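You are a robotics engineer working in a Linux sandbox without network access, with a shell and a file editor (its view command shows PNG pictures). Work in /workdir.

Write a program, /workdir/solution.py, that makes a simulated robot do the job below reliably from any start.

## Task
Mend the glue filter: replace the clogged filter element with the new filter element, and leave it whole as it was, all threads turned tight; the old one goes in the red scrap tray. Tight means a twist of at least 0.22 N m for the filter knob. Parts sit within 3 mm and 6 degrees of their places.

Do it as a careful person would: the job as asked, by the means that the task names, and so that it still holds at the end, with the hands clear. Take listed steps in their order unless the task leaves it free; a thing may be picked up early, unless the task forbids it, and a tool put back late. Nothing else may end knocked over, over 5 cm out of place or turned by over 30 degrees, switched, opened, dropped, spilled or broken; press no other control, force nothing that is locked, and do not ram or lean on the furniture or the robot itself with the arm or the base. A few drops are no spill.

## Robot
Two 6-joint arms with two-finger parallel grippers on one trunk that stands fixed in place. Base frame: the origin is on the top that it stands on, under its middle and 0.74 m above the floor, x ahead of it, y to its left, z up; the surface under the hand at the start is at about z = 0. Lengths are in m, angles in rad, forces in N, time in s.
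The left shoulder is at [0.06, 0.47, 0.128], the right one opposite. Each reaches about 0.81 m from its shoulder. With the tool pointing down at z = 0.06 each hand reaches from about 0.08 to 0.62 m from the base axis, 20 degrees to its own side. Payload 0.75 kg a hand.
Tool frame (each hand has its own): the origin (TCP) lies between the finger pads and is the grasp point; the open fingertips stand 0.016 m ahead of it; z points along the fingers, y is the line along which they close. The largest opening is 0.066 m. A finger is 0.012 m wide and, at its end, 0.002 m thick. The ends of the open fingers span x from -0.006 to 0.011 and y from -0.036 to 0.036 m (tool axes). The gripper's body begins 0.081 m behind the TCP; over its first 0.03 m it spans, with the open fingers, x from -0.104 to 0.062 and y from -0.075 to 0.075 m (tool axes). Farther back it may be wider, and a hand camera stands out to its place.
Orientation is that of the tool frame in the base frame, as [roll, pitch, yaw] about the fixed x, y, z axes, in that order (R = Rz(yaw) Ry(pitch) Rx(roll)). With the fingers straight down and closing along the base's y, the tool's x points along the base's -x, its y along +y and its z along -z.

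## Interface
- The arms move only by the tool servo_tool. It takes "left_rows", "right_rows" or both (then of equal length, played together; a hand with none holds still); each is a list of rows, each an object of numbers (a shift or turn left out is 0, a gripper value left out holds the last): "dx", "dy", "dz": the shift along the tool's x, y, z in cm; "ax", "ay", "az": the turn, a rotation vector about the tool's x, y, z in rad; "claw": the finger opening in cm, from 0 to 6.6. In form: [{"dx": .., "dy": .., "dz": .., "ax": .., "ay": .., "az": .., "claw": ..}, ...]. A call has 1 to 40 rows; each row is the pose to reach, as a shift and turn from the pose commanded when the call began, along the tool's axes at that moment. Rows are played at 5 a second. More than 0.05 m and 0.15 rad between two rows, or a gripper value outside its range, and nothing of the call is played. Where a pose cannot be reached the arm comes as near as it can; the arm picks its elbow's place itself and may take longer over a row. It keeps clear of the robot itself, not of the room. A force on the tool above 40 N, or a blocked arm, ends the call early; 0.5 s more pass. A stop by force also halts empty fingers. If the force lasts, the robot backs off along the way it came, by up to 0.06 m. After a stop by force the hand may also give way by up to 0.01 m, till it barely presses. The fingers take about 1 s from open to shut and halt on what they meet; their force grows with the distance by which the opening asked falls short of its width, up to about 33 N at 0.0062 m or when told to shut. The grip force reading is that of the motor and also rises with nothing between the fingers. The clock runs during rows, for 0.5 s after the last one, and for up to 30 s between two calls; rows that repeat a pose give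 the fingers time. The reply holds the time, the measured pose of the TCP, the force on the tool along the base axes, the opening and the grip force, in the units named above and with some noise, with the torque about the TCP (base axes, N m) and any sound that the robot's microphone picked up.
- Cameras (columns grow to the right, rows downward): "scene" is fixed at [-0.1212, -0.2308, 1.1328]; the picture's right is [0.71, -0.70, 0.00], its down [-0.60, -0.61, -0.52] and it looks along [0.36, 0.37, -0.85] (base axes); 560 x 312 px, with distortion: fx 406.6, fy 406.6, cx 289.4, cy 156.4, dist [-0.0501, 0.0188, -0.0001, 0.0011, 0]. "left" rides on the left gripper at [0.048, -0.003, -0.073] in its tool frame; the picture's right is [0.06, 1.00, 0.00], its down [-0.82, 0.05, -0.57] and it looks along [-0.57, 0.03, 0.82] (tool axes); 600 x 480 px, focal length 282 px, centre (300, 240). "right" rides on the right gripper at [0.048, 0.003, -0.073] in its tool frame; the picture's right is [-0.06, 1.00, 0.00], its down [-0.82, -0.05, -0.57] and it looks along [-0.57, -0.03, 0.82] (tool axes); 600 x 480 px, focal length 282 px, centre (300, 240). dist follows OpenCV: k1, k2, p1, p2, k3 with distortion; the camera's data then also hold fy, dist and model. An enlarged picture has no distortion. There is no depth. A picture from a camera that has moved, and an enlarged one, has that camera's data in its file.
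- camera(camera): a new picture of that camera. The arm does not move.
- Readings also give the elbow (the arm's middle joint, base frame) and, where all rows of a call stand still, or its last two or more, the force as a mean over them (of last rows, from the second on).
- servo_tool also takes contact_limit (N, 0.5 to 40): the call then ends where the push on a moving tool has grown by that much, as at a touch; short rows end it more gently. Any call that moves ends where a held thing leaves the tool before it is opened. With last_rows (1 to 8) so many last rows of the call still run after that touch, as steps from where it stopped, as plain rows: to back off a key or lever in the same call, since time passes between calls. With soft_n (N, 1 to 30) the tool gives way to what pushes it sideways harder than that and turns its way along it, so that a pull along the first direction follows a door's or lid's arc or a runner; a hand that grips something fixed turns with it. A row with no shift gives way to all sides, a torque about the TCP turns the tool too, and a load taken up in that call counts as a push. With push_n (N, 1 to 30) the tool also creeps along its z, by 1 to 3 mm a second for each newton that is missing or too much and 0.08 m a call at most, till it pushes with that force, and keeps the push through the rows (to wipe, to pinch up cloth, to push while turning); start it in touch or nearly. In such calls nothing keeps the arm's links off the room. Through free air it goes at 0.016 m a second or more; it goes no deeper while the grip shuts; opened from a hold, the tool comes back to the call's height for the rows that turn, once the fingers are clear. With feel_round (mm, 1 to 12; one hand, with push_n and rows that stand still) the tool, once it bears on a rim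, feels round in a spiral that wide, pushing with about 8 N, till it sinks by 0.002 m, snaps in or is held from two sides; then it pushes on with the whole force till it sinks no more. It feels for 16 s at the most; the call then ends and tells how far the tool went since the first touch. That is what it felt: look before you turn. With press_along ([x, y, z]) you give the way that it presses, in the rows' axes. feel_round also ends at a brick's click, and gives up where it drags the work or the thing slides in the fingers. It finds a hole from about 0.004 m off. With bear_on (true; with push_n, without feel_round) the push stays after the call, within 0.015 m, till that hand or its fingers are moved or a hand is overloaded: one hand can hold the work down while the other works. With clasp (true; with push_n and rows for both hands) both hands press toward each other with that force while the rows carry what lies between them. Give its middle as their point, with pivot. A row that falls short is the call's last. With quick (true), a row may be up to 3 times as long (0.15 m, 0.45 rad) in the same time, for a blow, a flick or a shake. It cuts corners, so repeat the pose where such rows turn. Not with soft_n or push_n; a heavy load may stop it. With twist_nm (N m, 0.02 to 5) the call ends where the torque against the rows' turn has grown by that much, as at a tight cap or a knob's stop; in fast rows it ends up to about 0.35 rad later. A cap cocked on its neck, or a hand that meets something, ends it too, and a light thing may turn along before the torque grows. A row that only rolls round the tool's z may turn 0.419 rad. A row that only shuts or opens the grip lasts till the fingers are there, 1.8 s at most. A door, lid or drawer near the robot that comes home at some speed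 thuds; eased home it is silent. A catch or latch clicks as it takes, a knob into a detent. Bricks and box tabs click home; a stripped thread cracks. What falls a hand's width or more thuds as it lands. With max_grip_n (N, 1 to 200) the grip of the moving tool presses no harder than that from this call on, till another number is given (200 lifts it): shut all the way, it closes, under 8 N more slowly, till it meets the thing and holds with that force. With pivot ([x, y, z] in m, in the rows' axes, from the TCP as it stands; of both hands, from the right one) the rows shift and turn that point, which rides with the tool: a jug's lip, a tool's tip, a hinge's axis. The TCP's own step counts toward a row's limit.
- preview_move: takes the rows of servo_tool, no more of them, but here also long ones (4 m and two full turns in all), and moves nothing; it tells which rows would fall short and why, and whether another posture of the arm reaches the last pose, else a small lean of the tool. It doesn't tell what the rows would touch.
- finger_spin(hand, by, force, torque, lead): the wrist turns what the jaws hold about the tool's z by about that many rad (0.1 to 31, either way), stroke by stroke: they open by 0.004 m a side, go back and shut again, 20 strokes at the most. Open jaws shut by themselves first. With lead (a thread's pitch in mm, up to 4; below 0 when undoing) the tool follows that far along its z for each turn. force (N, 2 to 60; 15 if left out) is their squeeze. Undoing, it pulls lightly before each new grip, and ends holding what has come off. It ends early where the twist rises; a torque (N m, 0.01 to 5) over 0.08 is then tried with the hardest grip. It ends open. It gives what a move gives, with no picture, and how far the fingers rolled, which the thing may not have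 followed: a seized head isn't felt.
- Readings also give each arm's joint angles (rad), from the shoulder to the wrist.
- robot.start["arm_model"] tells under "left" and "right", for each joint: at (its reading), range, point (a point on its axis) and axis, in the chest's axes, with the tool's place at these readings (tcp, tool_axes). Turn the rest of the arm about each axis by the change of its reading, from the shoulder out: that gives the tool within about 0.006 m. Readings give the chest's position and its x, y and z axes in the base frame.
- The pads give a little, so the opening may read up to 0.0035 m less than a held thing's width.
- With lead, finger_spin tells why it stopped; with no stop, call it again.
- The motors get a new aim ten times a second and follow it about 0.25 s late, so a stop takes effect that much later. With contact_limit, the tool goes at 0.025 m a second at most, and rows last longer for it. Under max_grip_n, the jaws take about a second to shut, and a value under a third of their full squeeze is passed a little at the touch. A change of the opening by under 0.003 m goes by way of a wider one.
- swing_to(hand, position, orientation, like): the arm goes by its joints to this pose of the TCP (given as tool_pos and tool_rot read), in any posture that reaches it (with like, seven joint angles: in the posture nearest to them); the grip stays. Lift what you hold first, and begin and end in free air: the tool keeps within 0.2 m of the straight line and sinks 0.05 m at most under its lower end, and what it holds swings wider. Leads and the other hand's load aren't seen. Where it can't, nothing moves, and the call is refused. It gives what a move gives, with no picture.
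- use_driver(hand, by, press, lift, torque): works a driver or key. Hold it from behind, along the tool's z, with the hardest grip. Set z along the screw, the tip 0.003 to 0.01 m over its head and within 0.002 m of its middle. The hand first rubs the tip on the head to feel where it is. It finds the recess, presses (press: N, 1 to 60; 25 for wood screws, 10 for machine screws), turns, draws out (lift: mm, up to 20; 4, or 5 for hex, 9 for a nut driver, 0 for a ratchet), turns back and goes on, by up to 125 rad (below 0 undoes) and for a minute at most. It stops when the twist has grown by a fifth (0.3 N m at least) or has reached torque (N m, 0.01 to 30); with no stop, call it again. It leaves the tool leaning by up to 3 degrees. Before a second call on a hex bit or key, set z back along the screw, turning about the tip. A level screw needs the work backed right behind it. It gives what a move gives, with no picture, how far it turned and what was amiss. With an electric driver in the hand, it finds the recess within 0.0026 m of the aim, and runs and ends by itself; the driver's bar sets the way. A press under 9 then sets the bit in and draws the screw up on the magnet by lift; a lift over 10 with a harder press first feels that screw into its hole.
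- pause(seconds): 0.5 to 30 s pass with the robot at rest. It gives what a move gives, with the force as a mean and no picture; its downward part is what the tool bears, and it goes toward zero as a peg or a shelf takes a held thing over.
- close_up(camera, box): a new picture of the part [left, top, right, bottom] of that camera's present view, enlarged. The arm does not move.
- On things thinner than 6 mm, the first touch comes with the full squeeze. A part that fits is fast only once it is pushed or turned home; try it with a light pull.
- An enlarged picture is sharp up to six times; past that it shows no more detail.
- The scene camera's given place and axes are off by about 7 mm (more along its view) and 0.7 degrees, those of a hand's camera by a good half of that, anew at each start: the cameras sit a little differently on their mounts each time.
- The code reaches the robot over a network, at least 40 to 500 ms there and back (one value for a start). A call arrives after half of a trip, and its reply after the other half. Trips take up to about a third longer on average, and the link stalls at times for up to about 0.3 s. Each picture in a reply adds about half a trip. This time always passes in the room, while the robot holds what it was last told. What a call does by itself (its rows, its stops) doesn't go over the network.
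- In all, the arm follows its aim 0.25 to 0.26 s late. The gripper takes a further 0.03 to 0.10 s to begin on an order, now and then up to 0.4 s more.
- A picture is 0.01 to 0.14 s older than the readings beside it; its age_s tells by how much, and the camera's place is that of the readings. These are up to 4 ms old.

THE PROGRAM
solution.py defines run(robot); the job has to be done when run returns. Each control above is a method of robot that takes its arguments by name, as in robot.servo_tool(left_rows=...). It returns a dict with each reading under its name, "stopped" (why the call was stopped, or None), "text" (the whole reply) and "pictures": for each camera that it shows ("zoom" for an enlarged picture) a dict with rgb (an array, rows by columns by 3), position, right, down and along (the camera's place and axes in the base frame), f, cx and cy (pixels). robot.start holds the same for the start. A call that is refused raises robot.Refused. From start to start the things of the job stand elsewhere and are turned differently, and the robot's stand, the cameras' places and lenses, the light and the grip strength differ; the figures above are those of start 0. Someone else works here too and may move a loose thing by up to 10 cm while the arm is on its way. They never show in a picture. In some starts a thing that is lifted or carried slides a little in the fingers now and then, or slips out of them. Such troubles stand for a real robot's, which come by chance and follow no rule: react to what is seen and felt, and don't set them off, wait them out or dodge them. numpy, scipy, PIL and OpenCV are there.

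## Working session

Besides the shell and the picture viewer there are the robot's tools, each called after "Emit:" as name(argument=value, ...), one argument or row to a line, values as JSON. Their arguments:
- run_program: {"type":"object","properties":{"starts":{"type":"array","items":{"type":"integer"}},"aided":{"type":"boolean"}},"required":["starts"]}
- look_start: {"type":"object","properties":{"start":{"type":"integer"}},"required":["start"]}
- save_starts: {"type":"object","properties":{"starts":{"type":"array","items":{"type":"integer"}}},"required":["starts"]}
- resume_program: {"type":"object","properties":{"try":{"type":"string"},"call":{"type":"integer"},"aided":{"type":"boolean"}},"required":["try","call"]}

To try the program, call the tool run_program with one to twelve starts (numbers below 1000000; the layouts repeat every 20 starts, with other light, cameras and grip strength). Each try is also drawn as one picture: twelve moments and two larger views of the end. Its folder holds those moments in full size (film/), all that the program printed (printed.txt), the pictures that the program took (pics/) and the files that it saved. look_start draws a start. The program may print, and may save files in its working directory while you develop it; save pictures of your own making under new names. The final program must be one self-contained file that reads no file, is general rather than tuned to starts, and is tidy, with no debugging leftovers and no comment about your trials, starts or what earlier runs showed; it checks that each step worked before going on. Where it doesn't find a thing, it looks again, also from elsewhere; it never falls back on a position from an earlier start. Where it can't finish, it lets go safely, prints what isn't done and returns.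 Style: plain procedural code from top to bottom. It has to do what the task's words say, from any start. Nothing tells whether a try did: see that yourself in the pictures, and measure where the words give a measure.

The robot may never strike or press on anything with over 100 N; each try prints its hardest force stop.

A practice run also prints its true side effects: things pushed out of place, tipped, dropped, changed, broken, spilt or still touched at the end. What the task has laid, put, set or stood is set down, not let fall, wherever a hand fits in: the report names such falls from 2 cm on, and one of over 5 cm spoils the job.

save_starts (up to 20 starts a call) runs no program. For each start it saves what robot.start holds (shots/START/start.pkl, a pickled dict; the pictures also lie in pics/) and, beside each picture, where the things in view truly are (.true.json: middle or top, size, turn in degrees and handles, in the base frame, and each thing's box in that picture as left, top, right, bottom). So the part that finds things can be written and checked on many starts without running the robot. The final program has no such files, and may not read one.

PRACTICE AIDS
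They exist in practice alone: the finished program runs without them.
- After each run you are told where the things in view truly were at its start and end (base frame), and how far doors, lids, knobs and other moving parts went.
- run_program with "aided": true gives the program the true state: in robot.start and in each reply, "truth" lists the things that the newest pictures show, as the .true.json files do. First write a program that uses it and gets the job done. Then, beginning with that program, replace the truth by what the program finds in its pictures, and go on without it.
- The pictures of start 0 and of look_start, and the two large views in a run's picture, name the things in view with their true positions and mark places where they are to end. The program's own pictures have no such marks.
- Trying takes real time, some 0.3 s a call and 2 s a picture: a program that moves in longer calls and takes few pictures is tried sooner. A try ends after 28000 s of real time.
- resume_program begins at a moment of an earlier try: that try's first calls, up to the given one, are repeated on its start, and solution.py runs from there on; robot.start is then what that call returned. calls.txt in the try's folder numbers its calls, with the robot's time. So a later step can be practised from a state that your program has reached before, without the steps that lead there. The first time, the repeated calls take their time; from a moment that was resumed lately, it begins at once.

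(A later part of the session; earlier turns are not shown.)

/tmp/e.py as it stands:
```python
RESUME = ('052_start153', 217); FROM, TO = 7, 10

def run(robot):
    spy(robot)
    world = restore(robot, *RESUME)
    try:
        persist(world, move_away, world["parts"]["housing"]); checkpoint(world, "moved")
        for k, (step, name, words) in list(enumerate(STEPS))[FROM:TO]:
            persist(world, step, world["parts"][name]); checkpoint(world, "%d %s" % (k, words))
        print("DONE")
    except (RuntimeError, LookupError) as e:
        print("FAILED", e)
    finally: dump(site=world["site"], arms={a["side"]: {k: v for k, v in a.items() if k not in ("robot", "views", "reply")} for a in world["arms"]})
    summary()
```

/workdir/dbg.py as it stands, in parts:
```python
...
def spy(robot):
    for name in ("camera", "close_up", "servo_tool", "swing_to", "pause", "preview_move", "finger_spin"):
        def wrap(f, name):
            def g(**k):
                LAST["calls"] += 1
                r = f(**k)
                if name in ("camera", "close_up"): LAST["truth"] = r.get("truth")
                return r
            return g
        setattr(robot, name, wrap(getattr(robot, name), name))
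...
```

Emit:
run_program(
  starts=[200,201,202,203,204,205,206,207,208,209],
)

```text
start 200: the program ran to its end; ended at 910 s after 404 calls; force stops 0; side effects: none; picture: runs/057_start200/film.png
truly, at the start (base frame, m): new filter element middle [0.262, 0.026, 0.03], turned -3.0 degrees; filter housing middle [0.148, 0.02, 0.087], turned -90.0 degrees; filter knob middle [0.148, 0.02, 0.155], turned -90.0 degrees; red scrap tray top [0.248, 0.3, 0.004], turned -90.0 degrees; red scrap tray middle [0.248, 0.3, 0.018], turned -90.0 degrees
truly, at the end (base frame, m): filter housing middle [0.148, 0.02, 0.087], turned -90.0 degrees; filter knob middle [0.148, 0.02, 0.155], turned 151.0 degrees; clogged filter element middle [0.246, 0.3, 0.034], turned -53.0 degrees; red scrap tray top [0.248, 0.3, 0.004], turned -90.0 degrees; red scrap tray middle [0.248, 0.3, 0.018], turned -90.0 degrees
The filter has its new element and is tight at 0.47 N m; the old one is in the tray.

start 201: the program ran to its end; ended at 887 s after 435 calls; force stops 0; side effects: none; picture: runs/057_start201/film.png
truly, at the start (base frame, m): filter housing middle [0.148, 0.02, 0.087], turned -90.0 degrees; fibre washer middle [0.148, 0.02, 0.141], turned -90.0 degrees; filter knob middle [0.148, 0.02, 0.155], turned -90.0 degrees; red scrap tray top [0.248, 0.3, 0.004], turned -90.0 degrees; red scrap tray middle [0.248, 0.3, 0.018], turned -90.0 degrees
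truly, at the end (base frame, m): filter housing middle [0.149, 0.02, 0.087], turned -90.0 degrees; fibre washer middle [0.148, 0.021, 0.141], turned -95.0 degrees; filter knob middle [0.148, 0.02, 0.155], turned 162.0 degrees; clogged filter element middle [0.246, 0.299, 0.034], turned -54.0 degrees; red scrap tray top [0.248, 0.3, 0.004], turned -90.0 degrees; red scrap tray middle [0.248, 0.3, 0.018], turned -90.0 degrees; leaflet middle [0.433, -0.09, 0.133], turned -75.0 degrees
Trouble: the new element is not where it was
The filter has its new element and is tight at 0.36 N m; the old one is in the tray.

start 202: the program ran to its end; ended at 823 s after 418 calls; force stops 0; side effects: none; picture: runs/057_start202/film.png
truly, at the start (base frame, m): new filter element middle [0.262, -0.022, 0.03], turned 98.0 degrees; filter housing middle [0.148, 0.02, 0.087], turned -90.0 degrees; filter knob middle [0.148, 0.02, 0.155], turned -90.0 degrees; red scrap tray top [0.248, 0.3, 0.004], turned -90.0 degrees; red scrap tray middle [0.248, 0.3, 0.018], turned -90.0 degrees
truly, at the end (base frame, m): filter housing middle [0.147, 0.02, 0.087], turned -91.0 degrees; filter knob middle [0.148, 0.02, 0.155], turned 167.0 degrees; clogged filter element middle [0.249, 0.296, 0.034], turned -54.0 degrees; red scrap tray top [0.248, 0.3, 0.004], turned -90.0 degrees; red scrap tray middle [0.248, 0.3, 0.018], turned -90.0 degrees
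The filter has its new element and is tight at 0.34 N m; the old one is in the tray.

start 203: the program ran to its end; ended at 804 s after 405 calls; force stops 0; side effects: none; picture: runs/057_start203/film.png
truly, at the start (base frame, m): new filter element middle [0.263, 0.131, 0.03], turned -152.0 degrees; filter housing middle [0.148, 0.07, 0.087], turned -90.0 degrees; filter knob middle [0.148, 0.07, 0.155], turned -90.0 degrees; red scrap tray top [0.248, 0.35, 0.004], turned -90.0 degrees; red scrap tray middle [0.248, 0.35, 0.018], turned -90.0 degrees; leaflet middle [0.465, 0.161, 0.133], turned -100.0 degrees
truly, at the end (base frame, m): filter housing middle [0.148, 0.069, 0.087], turned 24.0 degrees; filter knob middle [0.148, 0.07, 0.155], turned -178.0 degrees; clogged filter element middle [0.249, 0.349, 0.034], turned -47.0 degrees; red scrap tray top [0.248, 0.35, 0.004], turned -90.0 degrees; red scrap tray middle [0.248, 0.35, 0.018], turned -90.0 degrees; leaflet middle [0.465, 0.161, 0.133], turned -100.0 degrees
The filter has its new element and is tight at 0.41 N m; the old one is in the tray.

start 204: the program ran to its end; ended at 1023 s after 467 calls; force stops 0; side effects: none; picture: runs/057_start204/film.png
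truly, at the start (base frame, m): new filter element middle [0.252, 0.031, 0.03], turned -153.0 degrees; filter housing middle [0.148, 0.02, 0.087], turned -90.0 degrees; filter knob middle [0.148, 0.02, 0.155], turned -90.0 degrees; red scrap tray top [0.248, 0.3, 0.004], turned -90.0 degrees; red scrap tray middle [0.248, 0.3, 0.018], turned -90.0 degrees; leaflet middle [0.412, -0.014, 0.133], turned -89.0 degrees
truly, at the end (base frame, m): filter housing middle [0.149, 0.019, 0.087], turned -89.0 degrees; filter knob middle [0.148, 0.02, 0.155], turned -141.0 degrees; clogged filter element middle [0.243, 0.299, 0.034], turned -52.0 degrees; red scrap tray top [0.248, 0.3, 0.004], turned -90.0 degrees; red scrap tray middle [0.248, 0.3, 0.018], turned -90.0 degrees
Trouble: the knob has left the fingers
Trouble: the new element is not where it was
Trouble: the gasket has left the fingers
The filter has its new element and is tight at 0.45 N m; the old one is in the tray.

start 205: the program ran to its end; ended at 915 s after 490 calls; force stops 0; side effects: none; picture: runs/057_start205/film.png
truly, at the start (base frame, m): new filter element middle [0.218, 0.114, 0.03], turned 170.0 degrees; filter housing middle [0.102, 0.03, 0.087], turned 90.0 degrees; filter knob middle [0.102, 0.03, 0.155], turned 90.0 degrees; red scrap tray top [0.002, -0.25, 0.004], turned 90.0 degrees; red scrap tray middle [0.002, -0.25, 0.018], turned 90.0 degrees
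truly, at the end (base frame, m): filter housing middle [0.102, 0.03, 0.087], turned 43.0 degrees; fibre washer middle [0.101, 0.03, 0.141], turned 138.0 degrees; filter knob middle [0.102, 0.03, 0.155], turned 64.0 degrees; clogged filter element middle [0.003, -0.241, 0.034], turned 111.0 degrees; red scrap tray top [0.002, -0.25, 0.004], turned 90.0 degrees
Trouble: the new element is not where it was
The filter has its new element and is tight at 0.34 N m; the old one is in the tray.

start 206: the program ran to its end; ended at 914 s after 409 calls; force stops 0; side effects: none; picture: runs/057_start206/film.png
truly, at the start (base frame, m): new filter element middle [0.198, -0.09, 0.03], turned -125.0 degrees; filter housing middle [0.148, 0.07, 0.087], turned -90.0 degrees; filter knob middle [0.148, 0.07, 0.155], turned -90.0 degrees; red scrap tray top [0.248, 0.35, 0.004], turned -90.0 degrees; red scrap tray middle [0.248, 0.35, 0.018], turned -90.0 degrees
truly, at the end (base frame, m): filter housing middle [0.149, 0.07, 0.087], turned -90.0 degrees; filter knob middle [0.148, 0.07, 0.155], turned 149.0 degrees; clogged filter element middle [0.245, 0.35, 0.034], turned -46.0 degrees; red scrap tray top [0.248, 0.35, 0.004], turned -90.0 degrees; red scrap tray middle [0.248, 0.35, 0.018], turned -90.0 degrees
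The filter has its new element and is tight at 0.44 N m; the old one is in the tray.

start 207: the program ran to its end; ended at 844 s after 432 calls; force stops 0; side effects: none; picture: runs/057_start207/film.png
truly, at the start (base frame, m): new filter element middle [0.11, -0.205, 0.03], turned -155.0 degrees; filter housing middle [0.148, 0.02, 0.087], turned -90.0 degrees; filter knob middle [0.148, 0.02, 0.155], turned -90.0 degrees; red scrap tray top [0.248, 0.3, 0.004], turned -90.0 degrees; leaflet middle [0.458, 0.056, 0.133], turned -99.0 degrees; red scrap tray middle [0.248, 0.3, 0.018], turned -90.0 degrees
truly, at the end (base frame, m): filter housing middle [0.148, 0.02, 0.087], turned -90.0 degrees; filter knob middle [0.148, 0.02, 0.155], turned -166.0 degrees; clogged filter element middle [0.242, 0.3, 0.034], turned -53.0 degrees; red scrap tray top [0.248, 0.3, 0.004], turned -90.0 degrees; red scrap tray middle [0.248, 0.3, 0.018], turned -90.0 degrees
The filter has its new element and is tight at 0.44 N m; the old one is in the tray.

start 208: the program ran to its end; ended at 911 s after 438 calls; force stops 1, the hardest at 54 N; side effects: none; picture: runs/057_start208/film.png
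truly, at the start (base frame, m): new filter element middle [0.239, -0.012, 0.03], turned -77.0 degrees; filter housing middle [0.148, 0.02, 0.087], turned -90.0 degrees; filter knob middle [0.148, 0.02, 0.155], turned -90.0 degrees; red scrap tray top [0.248, 0.3, 0.004], turned -90.0 degrees; red scrap tray middle [0.248, 0.3, 0.018], turned -90.0 degrees; leaflet middle [0.477, 0.133, 0.133], turned -98.0 degrees
truly, at the end (base frame, m): filter housing middle [0.148, 0.019, 0.087], turned -90.0 degrees; filter knob middle [0.148, 0.02, 0.155], turned 154.0 degrees; clogged filter element middle [0.247, 0.298, 0.034], turned -53.0 degrees; red scrap tray top [0.248, 0.3, 0.004], turned -90.0 degrees; red scrap tray middle [0.248, 0.3, 0.018], turned -90.0 degrees; leaflet middle [0.477, 0.133, 0.133], turned -98.0 degrees
The filter has its new element and is tight at 0.33 N m; the old one is in the tray.

start 209: the program ran to its end; ended at 984 s after 451 calls; force stops 0; side effects: none; picture: runs/057_start209/film.png
truly, at the start (base frame, m): new filter element middle [0.238, 0.086, 0.03], turned 150.0 degrees; filter housing middle [0.102, 0.03, 0.087], turned 90.0 degrees; filter knob middle [0.102, 0.03, 0.155], turned 90.0 degrees; red scrap tray top [0.002, -0.25, 0.004], turned 90.0 degrees; red scrap tray middle [0.002, -0.25, 0.018], turned 90.0 degrees
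truly, at the end (base frame, m): filter housing middle [0.101, 0.03, 0.087], turned 20.0 degrees; fibre washer middle [0.102, 0.029, 0.141], turned 90.0 degrees; filter knob middle [0.102, 0.03, 0.155], turned -73.0 degrees; clogged filter element middle [0.001, -0.237, 0.034], turned 110.0 degrees; red scrap tray top [0.002, -0.25, 0.004], turned 90.0 degrees
The filter has its new element and is tight at 0.35 N m; the old one is in the tray.
```

View /workdir/runs/057_start204/film.png

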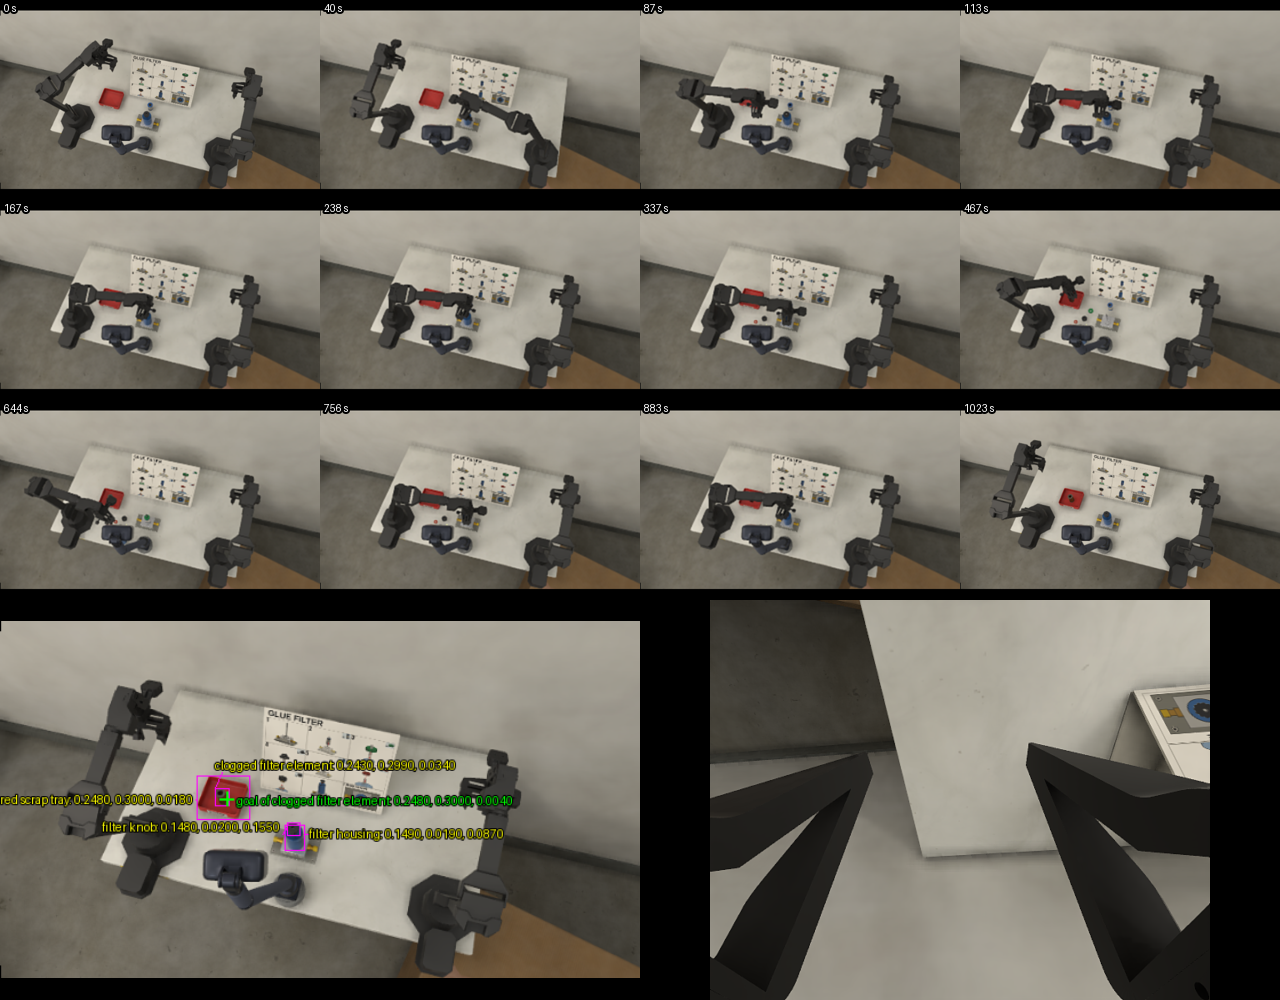

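```bash
cd /workdir && ls runs/057_start208 && grep -n -i "stop" runs/057_start208/calls.txt | head -20; head -5 runs/057_start208/calls.txt | cut -c1-300
```

```text
calls.txt
film
film.png
pics
printed.txt
solution.py
1 0.9 s swing_to
2 1.8 s swing_to
3 2.2 s close_up
4 2.6 s close_up
5 6.2 s servo_tool
```

```bash
cd /workdir && grep -n "^def " solution.py | sed -n 1,200p | awk -F'[:(]' '{printf "%s:%s  ", $1, $2} END {print ""}'; sed -n '/^def screw_on/,/^def run/p' solution.py | head -330
```

```text
70:def turn  74:def turn_of  78:def squared  83:def unit  87:def apart  92:def angle_between  96:def tipping  101:def pointing_down  106:def bearing  110:def level  114:def forward  127:def true_forward  137:def inverse  149:def posture  157:def reaches  163:def tool_pose  167:def picture_axes  171:def note_mount  177:def make_arm  195:def read  206:def friction_band  214:def learn_friction  225:def fix_aim  233:def has_hold  237:def play  266:def follow  286:def between  294:def joint_path  301:def move  306:def lower  317:def settle  340:def jaws  346:def table_colour  352:def ring  356:def lens_of  361:def view_of  372:def place_camera  381:def box_around  391:def hand_view  402:def hand_view_of  410:def scene_view  420:def project  425:def on_plane  430:def scale_at  435:def sample  442:def ramp  446:def lead  450:def tint  468:def unblocked  481:def from_above  490:def covered  501:def circle  508:def outline  538:def height  542:def radius_of  546:def colour_of  550:def normals_of  558:def lattice  564:def best_shift  578:def find_edges  601:def edge_misses  607:def fit  637:def patches  650:def sightings  665:def tray_in  686:def middle_of  690:def span_of  697:def over_rod  702:def floor_under  709:def robot_feet  714:def obstacles  728:def hand_points  744:def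 body_height  749:def pole_gap  755:def clearance  766:def overreach  772:def track  783:def taut  791:def route_to  814:def travel  827:def rise_clear  836:def rest  841:def make_way  858:def finger_marks  868:def measure_fingers  877:def screw_marks  901:def measure_filter  921:def solve_calibration  938:def set_up_camera  950:def calibrate  981:def close_view  986:def see  996:def see_askew  1006:def take_stock  1023:def stand_over  1040:def nearest_arm  1044:def search  1051:def note_pose  1066:def is_standing  1070:def is_seated  1074:def find_on_rod  1087:def right_way_round  1099:def likelihood  1111:def poses_near  1139:def places_to_try  1150:def find  1174:def find_tray  1184:def find_at_start  1199:def bare_spots  1209:def make_world  1221:def survey  1233:def get_ready  1250:def map_table  1264:def has_fallen  1268:def grip_place  1278:def width_of  1282:def gape  1286:def carrying  1297:def hold_of  1308:def looking_past  1313:def is_askew  1317:def held_pose  1322:def note_hold  1326:def check_hold  1344:def grips  1359:def way_in  1367:def headroom  1374:def can_lift  1383:def can_put  1388:def best_grip  1414:def make_room  1423:def come_over  1445:def hover  1466:def reach_for  1477:def grip  1487:def lift  1494:def take  1513:def let_go  1524:def can_take_again  1532:def spot_cost  1547:def free_spot  1573:def is_bare  1583:def look_down  1592:def landing  1599:def bring_down  1607:def set_down  1621:def put_aside  1634:def put_in_tray  1648:def put_on_rod  1679:def wrist  1684:def roll_range  1697:def roll  1702:def twist  1710:def new_grip  1723:def follow_thread  1729:def twist_felt  1733:def light_pull  1745:def unscrew  1763:def turn_tight  1775:def screw_on  1801:def recover  1815:def fetch  1825:def take_off  1835:def move_away  1840:def scrap  1847:def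 put_on  1852:def tighten  1857:def check_scrap  1876:def persist  1888:def lay_down  1898:def withdraw  1911:def run  
def screw_on(world, knob):
    """Run the knob down stroke by stroke, and turn it tight where it meets resistance."""
    arm = reach_for(world, knob)
    low, high = roll_range(arm, world)
    idle, knob["twist"] = [], 0.0
    for _ in range(int(80 / max(high - low, 1.0)) + 4):
        new_grip(arm, knob, low)
        near_seat = knob["foot"][2] < knob["seat"] + 0.003
        if twist(arm, high - low, 0.2 if near_seat else 0.4, twist_nm=0.2 if near_seat else 0.3):
            idle.append(twist_felt(arm))
        follow_thread(knob, wrist(arm) - low)
        friction = np.clip(np.median(idle), 0.05, 0.2) if idle else 0.1
        if arm["stopped"] or twist_felt(arm) > friction + 0.1:
            new_grip(arm, knob, max(low, min(wrist(arm), high - 1.2)))
            knob["twist"] = turn_tight(arm, friction)
            if knob["twist"]:
                break
    play(arm, [arm["q"] + friction_band(arm, arm["q"])[0]])
    note_hold(arm, knob, knob["foot"], UP)
    let_go(arm, "on rod")
    if not knob["twist"] or not find_on_rod(arm, world, knob) or knob["foot"][2] > knob["seat"] + 0.0025:
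        raise RuntimeError("the knob is not tight on its seat")


# ---------------------------------------------------------------- the job

def recover(world, part):
    """After a mishap, raise the hands and find out where the part has got to. If it is still held, it may sit
    askew in a way that the camera can't tell, so it is stood on the table to be taken anew."""
    part["failed"] += part["trying"]
    for arm in world["arms"]:
        if arm["held"] is None and arm["opening"] < gape(part) - 0.003:
            jaws(arm, gape(part))
        rise_clear(arm, world)
    if part["state"] == "held":
        put_aside(take(world, part), world)
    else:
        find(world, part)


def fetch(world, part, goal):
    """Take a part for a goal; one that can't get there as it is held is first stood on the table and taken anew."""
    for _ in range(5):
        arm = take(world, part, goal)
        if can_put(arm, goal):
            return arm
        put_aside(arm, world)
    raise RuntimeError("the %s does not stand up" % part["name"])


def take_off(world, part):
    if part["name"] == "knob" and part["state"] == "on rod":
        unscrew(world, part)
    for _ in range(5):
        if is_standing(part) and min(apart(part["foot"], world[place]) for place in ("site", "tray")) > 0.1:
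            return
        put_aside(take(world, part), world)
    raise RuntimeError("the %s does not stand up" % part["name"])


def move_away(world, part):
    put_aside(take(world, part), world)
    take_off(world, part)


def scrap(world, part):
    if part["state"] != "in tray":
        put_in_tray(fetch(world, part, world["tray"] + CRUISE * UP), world)
    if part["state"] != "in tray":
        raise RuntimeError("the %s has not stayed in the tray" % part["name"])


def put_on(world, part):
    if not is_seated(part):
        put_on_rod(fetch(world, part, over_rod(world, part)), world)


def tighten(world, knob):
    put_on(world, knob)
    screw_on(world, knob)


def check_scrap(world, part):
    """See that the old element is still in the tray. If it got there by slipping, set it down properly."""
    scrap(world, part)
    arm = find_tray(world)
    share, foot, axis = poses_near(arm, world, part, middle_of(part))[0]
    if share < 0.5:
        raise RuntimeError("the %s is not where it was put" % part["name"])
    note_pose(world, part, foot, axis)
    if part["fell"]:
        fetch(world, part, world["tray"] + CRUISE * UP)
    scrap(world, part)


STEPS = ([(take_off, name, "taking off the " + name) for name in STACK[:0:-1]] +
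         [(scrap, "old element", "putting the old element in the tray")] +
         [(put_on, name, "putting on the " + name) for name in ["new element"] + STACK[1:]] +
         [(tighten, "knob", "tightening the knob"), (check_scrap, "old element", "a last look into the tray")])


def persist(world, step, part):
    """Do one step of the job; after a mishap, find the part and try again."""
    for attempt in range(12):
        try:
            if attempt:
                recover(world, part)
            return step(world, part)
        except world["mishaps"] as trouble:
            print("Trouble:", trouble)
    raise RuntimeError("it went wrong too often with the " + part["name"])


def lay_down(arm, world):
    """Get rid of a held part: on a free place if there is one, or else on whatever is under it."""
    try:
        put_aside(arm, world)
    except (LookupError, *world["mishaps"]):
        if arm["held"] is not None:
            move(arm, tool_pose(arm)[0] - held_pose(arm)[0][2] * UP, step=0.005, free=False, contact_limit=8)
            let_go(arm, "on table")


def withdraw(world):
    """Leave both hands empty and out of the way."""
    for arm in world["arms"]:
        try:
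            if arm["held"] is not None:
                lay_down(arm, world)
            if not arm["resting"]:
                rise_clear(arm, world)
                rest(arm, world)
        except world["mishaps"] as trouble:
            print("The %s arm stays where it is: %s" % (arm["side"], trouble))


def run(robot):
```

```bash
cd /workdir && cat runs/057_start208/calls.txt | awk '{printf "%s:%s:%s ", $1, $2, $4} END {print ""}' | sed 's/servo_tool/sv/g; s/close_up/cu/g; s/finger_spin/SPIN/g; s/swing_to/sw/g; s/preview_move/pv/g' | fold -w 220; ls runs/057_start208/pics | wc -l; cat build.sh; cat res.sh
```

```text
1:0.9:sw 2:1.8:sw 3:2.2:cu 4:2.6:cu 5:6.2:sv 6:12.2:sv 7:13.4:pause 8:13.7:camera 9:14.0:cu 10:14.6:camera 11:19.0:sv 12:19.3:cu 13:25.1:sv 14:25.3:cu 15:30.9:sv 16:31.1:cu 17:37.6:sv 18:37.8:cu 19:44.5:sv 20:44.7:cu 21:
51.6:sv 22:51.8:cu 23:56.9:sv 24:57.1:cu 25:66.4:sv 26:66.7:camera 27:70.3:sv 28:70.5:camera 29:75.5:sv 30:81.1:sv 31:82.3:pause 32:82.5:camera 33:82.8:cu 34:83.5:camera 35:88.2:sv 36:88.4:cu 37:94.3:sv 38:94.5:cu 39:99.
8:sv 40:100.0:cu 41:106.2:sv 42:106.5:cu 43:112.7:sv 44:112.9:cu 45:119.4:sv 46:119.6:cu 47:124.2:sv 48:124.4:cu 49:133.0:sv 50:133.2:camera 51:136.7:sv 52:136.9:camera 53:141.9:sv 54:142.1:cu 55:144.6:sv 56:147.2:sv 57:
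148.1:sv 58:149.0:sv 59:151.3:sv 60:153.7:sv 61:155.0:sv 62:157.6:sv 63:159.8:sv 64:160.7:sv 65:161.8:sv 66:164.3:sv 67:166.4:sv 68:167.5:sv 69:170.1:sv 70:172.2:sv 71:173.1:sv 72:174.4:sv 73:176.7:sv 74:178.9:sv 75:180.
0:sv 76:182.7:sv 77:184.8:sv 78:185.7:sv 79:186.9:sv 80:189.2:sv 81:191.4:sv 82:192.7:sv 83:195.2:sv 84:197.3:sv 85:198.2:sv 86:199.3:sv 87:201.7:sv 88:203.8:sv 89:205.1:sv 90:207.7:sv 91:209.8:sv 92:210.7:sv 93:212.0:sv
 94:214.4:sv 95:216.5:sv 96:218.8:sv 97:220.1:sv 98:222.7:sv 99:224.8:sv 100:226.7:sv 101:227.7:sv 102:228.8:sv 103:231.3:sv 104:233.4:sv 105:234.7:sv 106:237.3:sv 107:239.5:sv 108:241.4:sv 109:243.5:sv 110:243.7:cu 111:
245.8:sv 112:254.3:sv 113:256.2:sv 114:256.4:camera 115:259.7:sv 116:262.3:sv 117:263.4:sv 118:265.5:sv 119:265.7:cu 120:270.9:sv 121:271.1:cu 122:274.8:sv 123:276.4:sv 124:276.6:cu 125:279.0:sv 126:283.9:sv 127:284.1:ca
mera 128:287.4:sv 129:290.2:sv 130:291.3:sv 131:293.4:sv 132:293.6:cu 133:298.8:sv 134:299.0:cu 135:305.4:sv 136:307.7:sv 137:309.3:sv 138:309.5:cu 139:315.2:sv 140:319.8:sv 141:319.9:camera 142:323.3:sv 143:326.1:sv 144
:328.0:sv 145:331.4:sv 146:331.7:cu 147:335.7:sv 148:335.9:cu 149:340.5:sv 150:342.8:sv 151:344.4:sv 152:344.6:cu 153:347.9:sv 154:353.0:sv 155:353.2:camera 156:356.6:sv 157:359.2:sv 158:360.3:sv 159:362.5:sv 160:362.7:c
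u 161:368.3:sv 162:368.5:cu 163:373.6:sv 164:375.5:sv 165:375.7:cu 166:379.2:sv 167:384.1:sv 168:384.3:camera 169:387.8:sv 170:390.5:sv 171:391.6:sv 172:393.7:sv 173:393.9:cu 174:399.6:sv 175:399.8:cu 176:405.9:sv 177:40
7.6:sv 178:407.8:cu 179:413.2:sv 180:418.2:sv 181:418.4:camera 182:422.0:sv 183:424.6:sv 184:427.1:sv 185:429.4:sv 186:429.6:cu 187:435.9:sv 188:436.1:cu 189:440.1:sv 190:442.4:sv 191:444.7:sv 192:447.1:sv 193:448.8:sv 1
94:449.0:cu 195:451.2:sv 196:458.2:sv 197:458.4:cu 198:460.5:sv 199:460.7:cu 200:462.6:sv 201:464.9:sv 202:467.1:sv 203:469.7:sv 204:469.9:cu 205:474.7:sv 206:477.1:sv 207:479.4:sv 208:481.7:sv 209:484.1:sv 210:486.5:sv 
211:488.8:sv 212:489.0:cu 213:490.9:sv 214:492.2:sv 215:495.6:sv 216:495.8:cu 217:503.0:sv 218:503.2:camera 219:506.3:sv 220:506.5:cu 221:509.3:sv 222:511.2:sv 223:511.4:cu 224:513.6:sv 225:521.2:sv 226:521.4:cu 227:523.
2:sv 228:523.5:cu 229:525.5:sv 230:527.9:sv 231:528.1:cu 232:530.0:sv 233:532.3:sv 234:534.6:sv 235:537.0:sv 236:539.3:sv 237:541.8:sv 238:542.0:cu 239:546.6:sv 240:547.7:sv 241:550.8:sv 242:551.0:cu 243:555.7:sv 244:555
.9:camera 245:559.0:sv 246:559.2:cu 247:562.1:sv 248:564.5:sv 249:566.0:sv 250:566.1:cu 251:568.2:sv 252:573.6:sv 253:573.8:cu 254:575.7:sv 255:575.9:cu 256:577.9:sv 257:580.5:sv 258:580.7:cu 259:584.9:sv 260:586.0:sv 26
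1:588.7:sv 262:588.9:cu 263:592.8:sv 264:593.0:camera 265:595.5:sv 266:595.8:cu 267:601.3:sv 268:602.9:sv 269:603.1:cu 270:605.2:sv 271:610.2:sv 272:610.3:cu 273:612.8:sv 274:613.0:cu 275:614.9:sv 276:617.4:sv 277:619.7:
sv 278:622.0:sv 279:624.3:sv 280:626.6:sv 281:628.9:sv 282:629.1:cu 283:633.2:sv 284:635.6:sv 285:637.9:sv 286:640.4:sv 287:640.6:cu 288:642.7:sv 289:645.2:sv 290:647.7:sv 291:647.9:cu 292:649.9:sv 293:651.0:sv 294:654.8
:sv 295:655.0:cu 296:659.1:sv 297:659.2:camera 298:662.3:sv 299:662.6:cu 300:665.0:sv 301:667.7:sv 302:670.0:sv 303:671.7:sv 304:671.9:cu 305:674.0:sv 306:679.0:sv 307:679.2:cu 308:681.1:sv 309:681.3:cu 310:683.4:sv 311:
685.9:sv 312:686.1:cu 313:689.1:sv 314:690.6:sv 315:693.0:sv 316:693.2:cu 317:697.3:sv 318:697.5:camera 319:700.5:sv 320:700.6:cu 321:703.7:sv 322:705.1:sv 323:705.3:cu 324:707.4:sv 325:712.5:sv 326:712.8:cu 327:714.9:sv
 328:715.1:cu 329:717.2:sv 330:719.5:sv 331:721.8:sv 332:724.4:sv 333:724.6:cu 334:726.5:sv 335:728.0:sv 336:730.2:sv 337:730.4:cu 338:732.8:sv 339:733.0:cu 340:736.8:sv 341:739.1:sv 342:740.0:sv 343:741.0:sv 344:743.5:s
v 345:744.9:sv 346:747.4:sv 347:749.5:sv 348:750.4:sv 349:751.5:sv 350:754.0:sv 351:756.2:sv 352:758.6:sv 353:759.9:sv 354:762.5:sv 355:764.7:sv 356:765.6:sv 357:766.7:sv 358:769.1:sv 359:771.2:sv 360:772.3:sv 361:774.8:
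sv 362:776.9:sv 363:777.8:sv 364:778.9:sv 365:781.2:sv 366:783.4:sv 367:785.7:sv 368:787.0:sv 369:789.5:sv 370:791.6:sv 371:792.5:sv 372:793.6:sv 373:796.2:sv 374:798.4:sv 375:799.5:sv 376:803.0:sv 377:804.0:sw 378:804.9
:sv 379:806.9:sv 380:808.0:sv 381:809.3:sv 382:810.4:sv 383:811.5:sv 384:812.6:sv 385:813.8:sv 386:814.7:sv 387:816.7:sv 388:818.4:sv 389:819.7:sv 390:823.4:sv 391:827.0:sv 392:827.9:sv 393:828.8:sv 394:829.9:sv 395:832.
4:sv 396:834.5:sv 397:836.3:sv 398:840.5:sv 399:844.0:sv 400:844.9:sv 401:845.9:sv 402:847.0:sv 403:849.3:sv 404:851.4:sv 405:853.7:sv 406:855.0:sv 407:860.5:sv 408:861.4:sw 409:862.3:sv 410:863.4:sv 411:864.5:sv 412:866
.8:sv 413:868.1:sv 414:869.3:sv 415:870.4:sv 416:871.5:sv 417:872.6:sv 418:873.5:sv 419:875.3:sv 420:877.8:sv 421:879.9:sv 422:883.3:sv 423:884.2:sw 424:885.2:sv 425:886.7:sv 426:887.9:sv 427:890.2:sv 428:891.5:sv 429:89
2.6:sv 430:893.8:sv 431:894.7:sv 432:895.8:sv 433:897.9:sv 434:898.1:cu 435:903.5:sv 436:903.7:camera 437:904.0:cu 438:910.5:sv 
204
#!/bin/bash
# build.sh [extra file]: development build with the tracing helpers
cd /workdir; cat src/*.py dbg.py $1 > solution.py; python3 -c "import ast;ast.parse(open('solution.py').read())"
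#!/bin/bash
# res.sh run call from to [file]
cd /workdir; (echo "RESUME = ('$1', $2); FROM, TO = $3, $4"; cat ${5:-e4.py}) > /tmp/e.py; ./build.sh /tmp/e.py
```

```bash
cd /workdir && sed -n 195,345p solution.py; sed -n 1675,1775p solution.py; sed -n 1911,1925p solution.py; cat dbg.py
```

```text
def read(arm, reply):
    side = arm["side"]
    axes = Rotation.from_euler("xyz", reply[side + "_tool_rot"]).as_matrix()
    angles = np.array(reply[side + "_joint angles"])[JOINTS]
    arm["q"] = inverse(arm, np.array(reply[side + "_tool_pos"]), axes, angles, forward)[0]
    arm["opening"] = reply[side + "_gripper_width"]
    arm["reply"] = reply


# ---------------------------------------------------------------- moving

def friction_band(arm, q):
    """Middle and half width of the band in which a joint's aim may lie without moving the joint."""
    lever = -forward(arm, q)[2][2]
    middle = np.array([0.0, 0.005 - 0.05 * lever[1], -0.031 * lever[2], 0.0, 0.001, 0.0])
    half = np.array([0.0030, 0.005 + 0.03 * abs(lever[1]), 0.024 * abs(lever[2]), 0.0035, 0.005, 0.0045])
    return middle + arm["friction"][:, 0], half + arm["friction"][:, 1]


def learn_friction(arm, aim, ways):
    """A joint that has just run had its aim on the band's edge: a Kalman step on middle and width."""
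    middle, half = friction_band(arm, arm["q"])
    surprise = aim - arm["q"] - middle - ways * half
    for j in np.flatnonzero(ways):
        doubt, row = arm["doubt"][j] + np.diag([0.0005, 0.0002]) ** 2, np.array([1.0, ways[j]])
        gain = doubt @ row / (row @ doubt @ row + JOINT_SCATTER[j] ** 2)
        arm["friction"][j] += gain * np.clip(surprise[j], -0.008, 0.008)
        arm["doubt"][j] = doubt - np.outer(gain, row @ doubt)


def fix_aim(arm):
    """Give the arm an aim that is known outright, where it stands; rows only ever count from the last aim."""
    arm["aim"] = arm["q"] + friction_band(arm, arm["q"])[0]
    place, axes, _ = forward(arm, arm["aim"])
    read(arm, arm["robot"].swing_to(hand=arm["side"], position=place.tolist(),
                                    orientation=Rotation.from_matrix(axes).as_euler("xyz").tolist()))


def has_hold(arm, part):
    return -0.0045 < arm["opening"] - width_of(part) < 0.003


def play(arm, aims, claw=None, **options):
    """Play joint aims as rows, in calls that turn by less than half a turn; False if one was stopped."""
    while aims:
        place, axes, _ = forward(arm, arm["aim"])
        rows = []
        for aim in aims[:40]:
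            p, r, _ = forward(arm, aim)
            values = np.r_[100 * axes.T @ (p - place), turn_of(axes.T @ r)]
            rows.append(dict(zip(("dx", "dy", "dz", "ax", "ay", "az"), values.tolist())))
            if np.linalg.norm(values[3:]) > 2.7:
                break
        if claw is not None:
            rows[0]["claw"], claw = 100 * claw, None
        reply = arm["robot"].servo_tool(**{arm["side"] + "_rows": rows}, **options)
        read(arm, reply)
        arm["aim"], aims = aims[len(rows) - 1], aims[len(rows):]
        arm["stopped"] = "out of reach" if "out of reach" in reply["text"] else reply["stopped"]
        if arm["stopped"]:
            fix_aim(arm)
        if arm["held"] is not None and not has_hold(arm, arm["held"]["part"]):
            part = arm["held"]["part"]
            part.update(zip(("foot", "axis"), held_pose(arm)), state="missing", fell=True)
            arm["held"] = None
            raise RuntimeError("the %s has left the fingers" % part["name"])
        if arm["stopped"]:
            return False
    return True


def follow(arm, path, claw=None, free=True, **options):
    """Run the joints along a path of wanted readings. Each aim is led by its joint's friction, and eased back
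    to the middle of the band at the end, so that the joint doesn't creep on."""
    path = list(path) + [path[-1]] * 3
    last, ways, gone, aims = arm["q"], np.zeros(6), np.zeros(6), []
    for q in path:
        going = np.abs(q - last) > 0.0007
        now = np.where(going, np.sign(q - last), ways)
        gone = np.where(now == ways, gone, 0.0) + going * np.abs(q - last)
        ways, last = now, np.where(going, q, last)
        middle, half = friction_band(arm, q)
        aims.append(q + middle + ways * half)
    aims.append(path[-1] + middle)
    if not play(arm, aims, claw, **options):
        return False
    if free:
        learn_friction(arm, aims[-2], ways * (gone > 0.004))
    return True


def between(start, end, step):
    """Poses along the straight way from one pose to another, the last included."""
    swing = turn_of(end[1] @ start[1].T)
    count = int(max(np.linalg.norm(end[0] - start[0]) / step, np.linalg.norm(swing) / 0.1)) + 1
    return [(start[0] + share * (end[0] - start[0]), turn(share * swing) @ start[1])
            for share in np.arange(1, count + 1) / count]


def joint_path(arm, poses):
    path = [arm["q"]]
    for place, axes in poses:
        path.append(inverse(arm, place, axes, path[-1])[0])
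    return path[1:]


def move(arm, place, axes=None, step=0.02, **options):
    start = tool_pose(arm)
    return follow(arm, joint_path(arm, between(start, (place, start[1] if axes is None else axes), step)), **options)


def lower(arm, place, axes, step):
    """Go gently down to a pose; whether the tool got there. The joints' friction can feel like a touch, so a light
    stop only counts if it comes again."""
    for _ in range(3):
        move(arm, place, axes, step, free=False, contact_limit=18)
        arrived = tool_pose(arm)[0][2] < place[2] + 0.005
        if arrived or "passed its limit" in (arm["stopped"] or ""):
            break
    return arrived


def settle(arm, place, axes, near=0.0005, rise=0.001, tries=8):
    """Bring the tool to a pose with as few joints as will do; they stick and slip, so it can take a few goes."""
    weight = np.array([1 / near, 1 / near, 1 / rise, 50.0, 50.0, 50.0])
    for left in range(tries, -1, -1):
        p, r, jac = true_forward(arm, arm["q"])
        miss = weight * np.r_[place - p, turn_of(axes @ r.T)]
        if max(np.hypot(*miss[:2]), abs(miss[2]), np.linalg.norm(miss[3:])) < 1.0:
            return True
        if not left:
            return False
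        choices = []
        for chosen in map(np.array, itertools.product((False, True), repeat=6)):
            if chosen.any():
                a, step = weight[:, None] * jac[:, chosen], np.zeros(6)
                step[chosen] = np.linalg.lstsq(a, miss, rcond=None)[0]
                cost = np.sum((a @ step[chosen] - miss) ** 2) + 0.4 * np.sum((a * JOINT_SCATTER[chosen]) ** 2)
                choices.append((cost, step))
        step = min(choices, key=lambda choice: choice[0])[1]
        goal = arm["q"] + step
        run_up = np.sign(step) * np.maximum(np.abs(step), RUN_UP)
        follow(arm, [goal - share * run_up for share in (1.0, 1.0, 0.5, 0.0)])


def jaws(arm, opening, force=None):
    play(arm, [arm["aim"]], opening, **({} if force is None else {"max_grip_n": force}))


# ---------------------------------------------------------------- pictures



# ---------------------------------------------------------------- the knob

def wrist(arm):
    """The wrist's angle, clockwise as seen from above."""
    return arm["clockwise"] * arm["q"][5]


def roll_range(arm, world):
    """The span of wrist angles, round the present one, in which the hand keeps clear."""
    things, points, ends = obstacles(world, ["filter"] + list(PARTS)), hand_points(WIDEST), []
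    for limit in arm["range"][5]:
        end = arm["q"][5]
        for angle in np.linspace(end, limit - 0.2 * np.sign(limit), 30):
            if clearance(things, points, *true_forward(arm, np.r_[arm["q"][:5], angle])[:2]) < 0.015:
                break
            end = angle
        ends.append(arm["clockwise"] * end)
    return sorted(ends)


def roll(arm, aim, by, step=0.4, **options):
    angles = np.linspace(0.0, arm["clockwise"] * by, int(abs(by) / step) + 2)
    return play(arm, [aim + angle * np.eye(6)[5] for angle in angles], **options)


def twist(arm, by, step=0.4, **options):
    """Turn the gripped knob, clockwise if by is over 0, with the arm bearing lightly the way that the thread goes."""
    place, axes = tool_pose(arm)
    goal = inverse(arm, place - np.sign(by) * PITCH * UP, axes, arm["q"])[0]
    middle, half = friction_band(arm, goal)
    return roll(arm, goal + middle + 0.5 * np.sign(np.round((goal - arm["q"]) / 0.0014)) * half, by, step, **options)


def new_grip(arm, knob, angle):
    """Open the fingers, roll the wrist to this angle, and take the knob again."""
    play(arm, [arm["q"] + friction_band(arm, arm["q"])[0]])
    jaws(arm, gape(knob))
    roll(arm, arm["aim"], angle - wrist(arm))
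    axes = tool_pose(arm)[1]
    axes = turn(np.cross(axes[:, 2], -UP)) @ axes
    settle(arm, grip_place(knob, axes), axes, 0.002, 0.002, 3)
    jaws(arm, 0.0, knob["squeeze"])
    if not has_hold(arm, knob):
        raise RuntimeError("the fingers did not close on the knob")


def follow_thread(knob, by):
    """Note the knob's height after a clockwise turn."""
    z = np.clip(knob["foot"][2] - by * PITCH / (2 * np.pi), knob["seat"], knob["rest"])
    knob["foot"] = np.r_[knob["foot"][:2], z]


def twist_felt(arm):
    return arm["reply"][arm["side"] + "_moment"][2]


def light_pull(arm):
    """How far the gripped knob comes up with a light pull. The joints may stick, so if it gives a little,
    it is pulled a little farther."""
    start = tool_pose(arm)[0]
    for pull in (0.003, 0.006):
        move(arm, start + pull * UP, step=0.002, free=False)
        rise = tool_pose(arm)[0][2] - start[2]
        if not 0.0003 < rise <= 0.002:
            break
    return rise


def unscrew(world, knob):
    """Undo the knob stroke by stroke, till it comes up with a light pull; gives the arm that holds it."""
    arm = reach_for(world, knob)
    low, high = roll_range(arm, world)
    for _ in range(int(80 / max(high - low, 1.0))):
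        new_grip(arm, knob, high)
        if not twist(arm, low - high):
            raise RuntimeError("the hand was stopped in turning the knob")
        follow_thread(knob, wrist(arm) - high)
        rise = light_pull(arm) if knob["foot"][2] > knob["rest"] - 0.0015 else 0.0
        if rise > 0.002:
            note_hold(arm, knob, knob["foot"] + rise * UP, UP)
            check_hold(arm)
            lift(arm, ROD_TOP + 0.008)
            return arm
    raise RuntimeError("the knob does not come off")


def turn_tight(arm, friction):
    """Turn the knob on in small steps for as long as it resists; gives the twist if it has come to be enough."""
    firm = 0
    for count in range(20):
        roll(arm, arm["aim"], 0.01 if firm else 0.05)
        felt = twist_felt(arm) - friction
        firm = firm + 1 if felt > TIGHT else 0
        if firm == 2 or count >= 3 and felt < 0.05:
            break
    return felt if firm == 2 else 0.0


def screw_on(world, knob):
def run(robot):
    world, steps = make_world(robot), list(STEPS)
    try:
        survey(world)
        get_ready(world)
        while steps:
            step, name, _ = steps[0]
            persist(world, step, world["parts"][name])
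            steps.pop(0)
        twist_reached = world["parts"]["knob"]["twist"]
        print("The filter has its new element and is tight at %.2f N m; the old one is in the tray." % twist_reached)
    except (LookupError, *world["mishaps"]) as trouble:
        print("Stopped, as %s. Not done: %s." % (trouble, ", ".join(words for _, _, words in steps)))
    finally:
        withdraw(world)


import pickle, time, os
np.set_printoptions(precision=4, suppress=True, linewidth=220)
TRACE = []; PICS = []; LOG = []
import builtins
def print(*a, **k):
    line = " ".join(str(x) for x in a)
    if line.startswith(("Trouble", "FAILED", "DONE", "Stopped", "The ")) or line.startswith("   !") and "torque grew" not in line: LOG.append("#%d " % LAST["calls"] + line[:150])
    builtins.print(*a, file=open("log.txt", "a"))
def summary(): builtins.print("\n".join(LOG)); return ""
def trace(arm, tag, **kw):
    r = arm["reply"]; s = arm["side"]
    TRACE.append(dict(kw, tag=tag, side=s, q=arm["q"].copy(), aim=arm["aim"].copy(), bias=arm["friction"].copy(), t=r.get("t"), F=r.get(s+"_contact_force"), M=r.get(s+"_moment"), w=arm["opening"], g=r.get(s+"_gripper_force"), stopped=r["stopped"], pose=tool_pose(arm)))
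    if tag == "play":
        extra = [l for l in r["text"].split("\n") if l and not l.startswith(("left", "right", "chest", "t:", "stops so far", "stopped"))]
        extra += [l for l in r["text"].split("\n") if "out of reach" in l]
        if extra or r["stopped"]: print("   !", s, r.get("t"), r["stopped"], extra)
def keep(arm, picture, view):
    PICS.append(dict(picture, rgb=cv2.imencode(".png", picture["rgb"])[1], side=arm["side"], q=view["q"], opening=arm["opening"], cal=arm["cal"].copy(), t=arm["reply"].get("t"), truth=LAST.get("truth"), held=None if arm["held"] is None else dict(arm["held"])))
LAST = {"calls": 0}
def spy(robot):
    for name in ("camera", "close_up", "servo_tool", "swing_to", "pause", "preview_move", "finger_spin"):
        def wrap(f, name):
            def g(**k):
                LAST["calls"] += 1
                r = f(**k)
                if name in ("camera", "close_up"): LAST["truth"] = r.get("truth")
                return r
            return g
        setattr(robot, name, wrap(getattr(robot, name), name))
NAMES = {"knob": "filter knob", "washer": "fibre washer", "housing": "filter housing", "disc": "end disc", "gasket": "element gasket", "old element": "clogged filter element", "new element": "new filter element"}
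def true_of(name):
    for t in LAST.get("truth") or []:
        if t["name"] == NAMES[name] and "centre" in t: return "TRUE %s foot %s tilt %s" % (t["centre"], t.get("foot_top_z"), t.get("tilt"))
    return ""
def tell(arm, tag=""):
    p, R = tool_pose(arm); r = arm["reply"]; s = arm["side"]
    print(tag, s, "t", r.get("t"), "p", np.round(p*1000, 1), "tilt", np.round(np.degrees(R[:2, 2]), 2), "w %.1f" % (arm["opening"]*1000), "g", r.get(s+"_gripper_force"), "F", r.get(s+"_contact_force"), "M", r.get(s+"_moment"), r["stopped"] or "")
def dump(**kw):
    for p in PICS:
        if isinstance(p["rgb"], np.ndarray) and p["rgb"].ndim == 3: p["rgb"] = cv2.imencode(".png", p["rgb"])[1]
    pickle.dump(dict(kw, trace=TRACE, pics=PICS), open("trace.pkl", "wb"))
def note(arm, part, foot, axis, found):
    PICS[-1].update(part=part["name"], guess=(foot, axis), found=found, state=part["state"], call=LAST["calls"])
    print("  see #%d" % LAST["calls"], part["name"], part["state"], "foot", np.round(found[0]*1000, 1), "moved", np.round((found[0]-foot)*1000, 1), "tilt", np.round(np.degrees(found[1][:2]), 1), "share %.2f" % found[2], true_of(part["name"]))
def tell_hold(arm):
    print("  hold", np.round(arm["held"]["foot"]*1000, 1), np.round(np.degrees(arm["held"]["axis"][:2]), 1))
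def tell_miss(arm, tag, place, axes):
    p, R = tool_pose(arm); r = arm["reply"]; s = arm["side"]
    print("  ", tag, s, "t", r.get("t"), "miss", np.round((p-place)*1000, 1), "deg", np.round(np.degrees(turn_of(R@axes.T)), 1), "F", r.get(s+"_contact_force"))
def checkpoint(world, tag):
    w = dict(world, robot=None, mishaps=None, arms=[{k: v for k, v in a.items() if k not in ("robot", "views", "reply")} for a in world["arms"]], scene=dict(world["scene"], tints={}))
    pickle.dump(w, open("state_%d.pkl" % LAST["calls"], "wb")); print("== %s: call %d" % (tag, LAST["calls"]), flush=True)
def restore(robot, run, call):
    w = pickle.load(open("/workdir/runs/%s/state_%d.pkl" % (run, call), "rb")); w["robot"] = robot; w["mishaps"] = (RuntimeError, ValueError, getattr(robot, "Refused", RuntimeError)); LAST["calls"] = call
    for a in w["arms"]:
        a["robot"] = robot; a["reply"] = robot.start
        if a["side"] + "_tool_pos" in robot.start: read(a, robot.start)
        a["stopped"] = None; a["clockwise"] = np.sign(a["axes"][5] @ a["tool"][:, 2])
        for n, p in w["parts"].items():
            p.update(PARTS[n]); p["failed"] = []; p.setdefault("trying", []); p.setdefault("fell", False)
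            if p["state"] == "on table" and p["axis"][2] == 1 and p["foot"][2] < 0.003: p["foot"][2] = 0.0
    return w
def wrap_up(world):
    dump(site=world["site"], arms={a["side"]: {k: v for k, v in a.items() if k not in ("robot", "views", "reply")} for a in world["arms"]}); summary()
```

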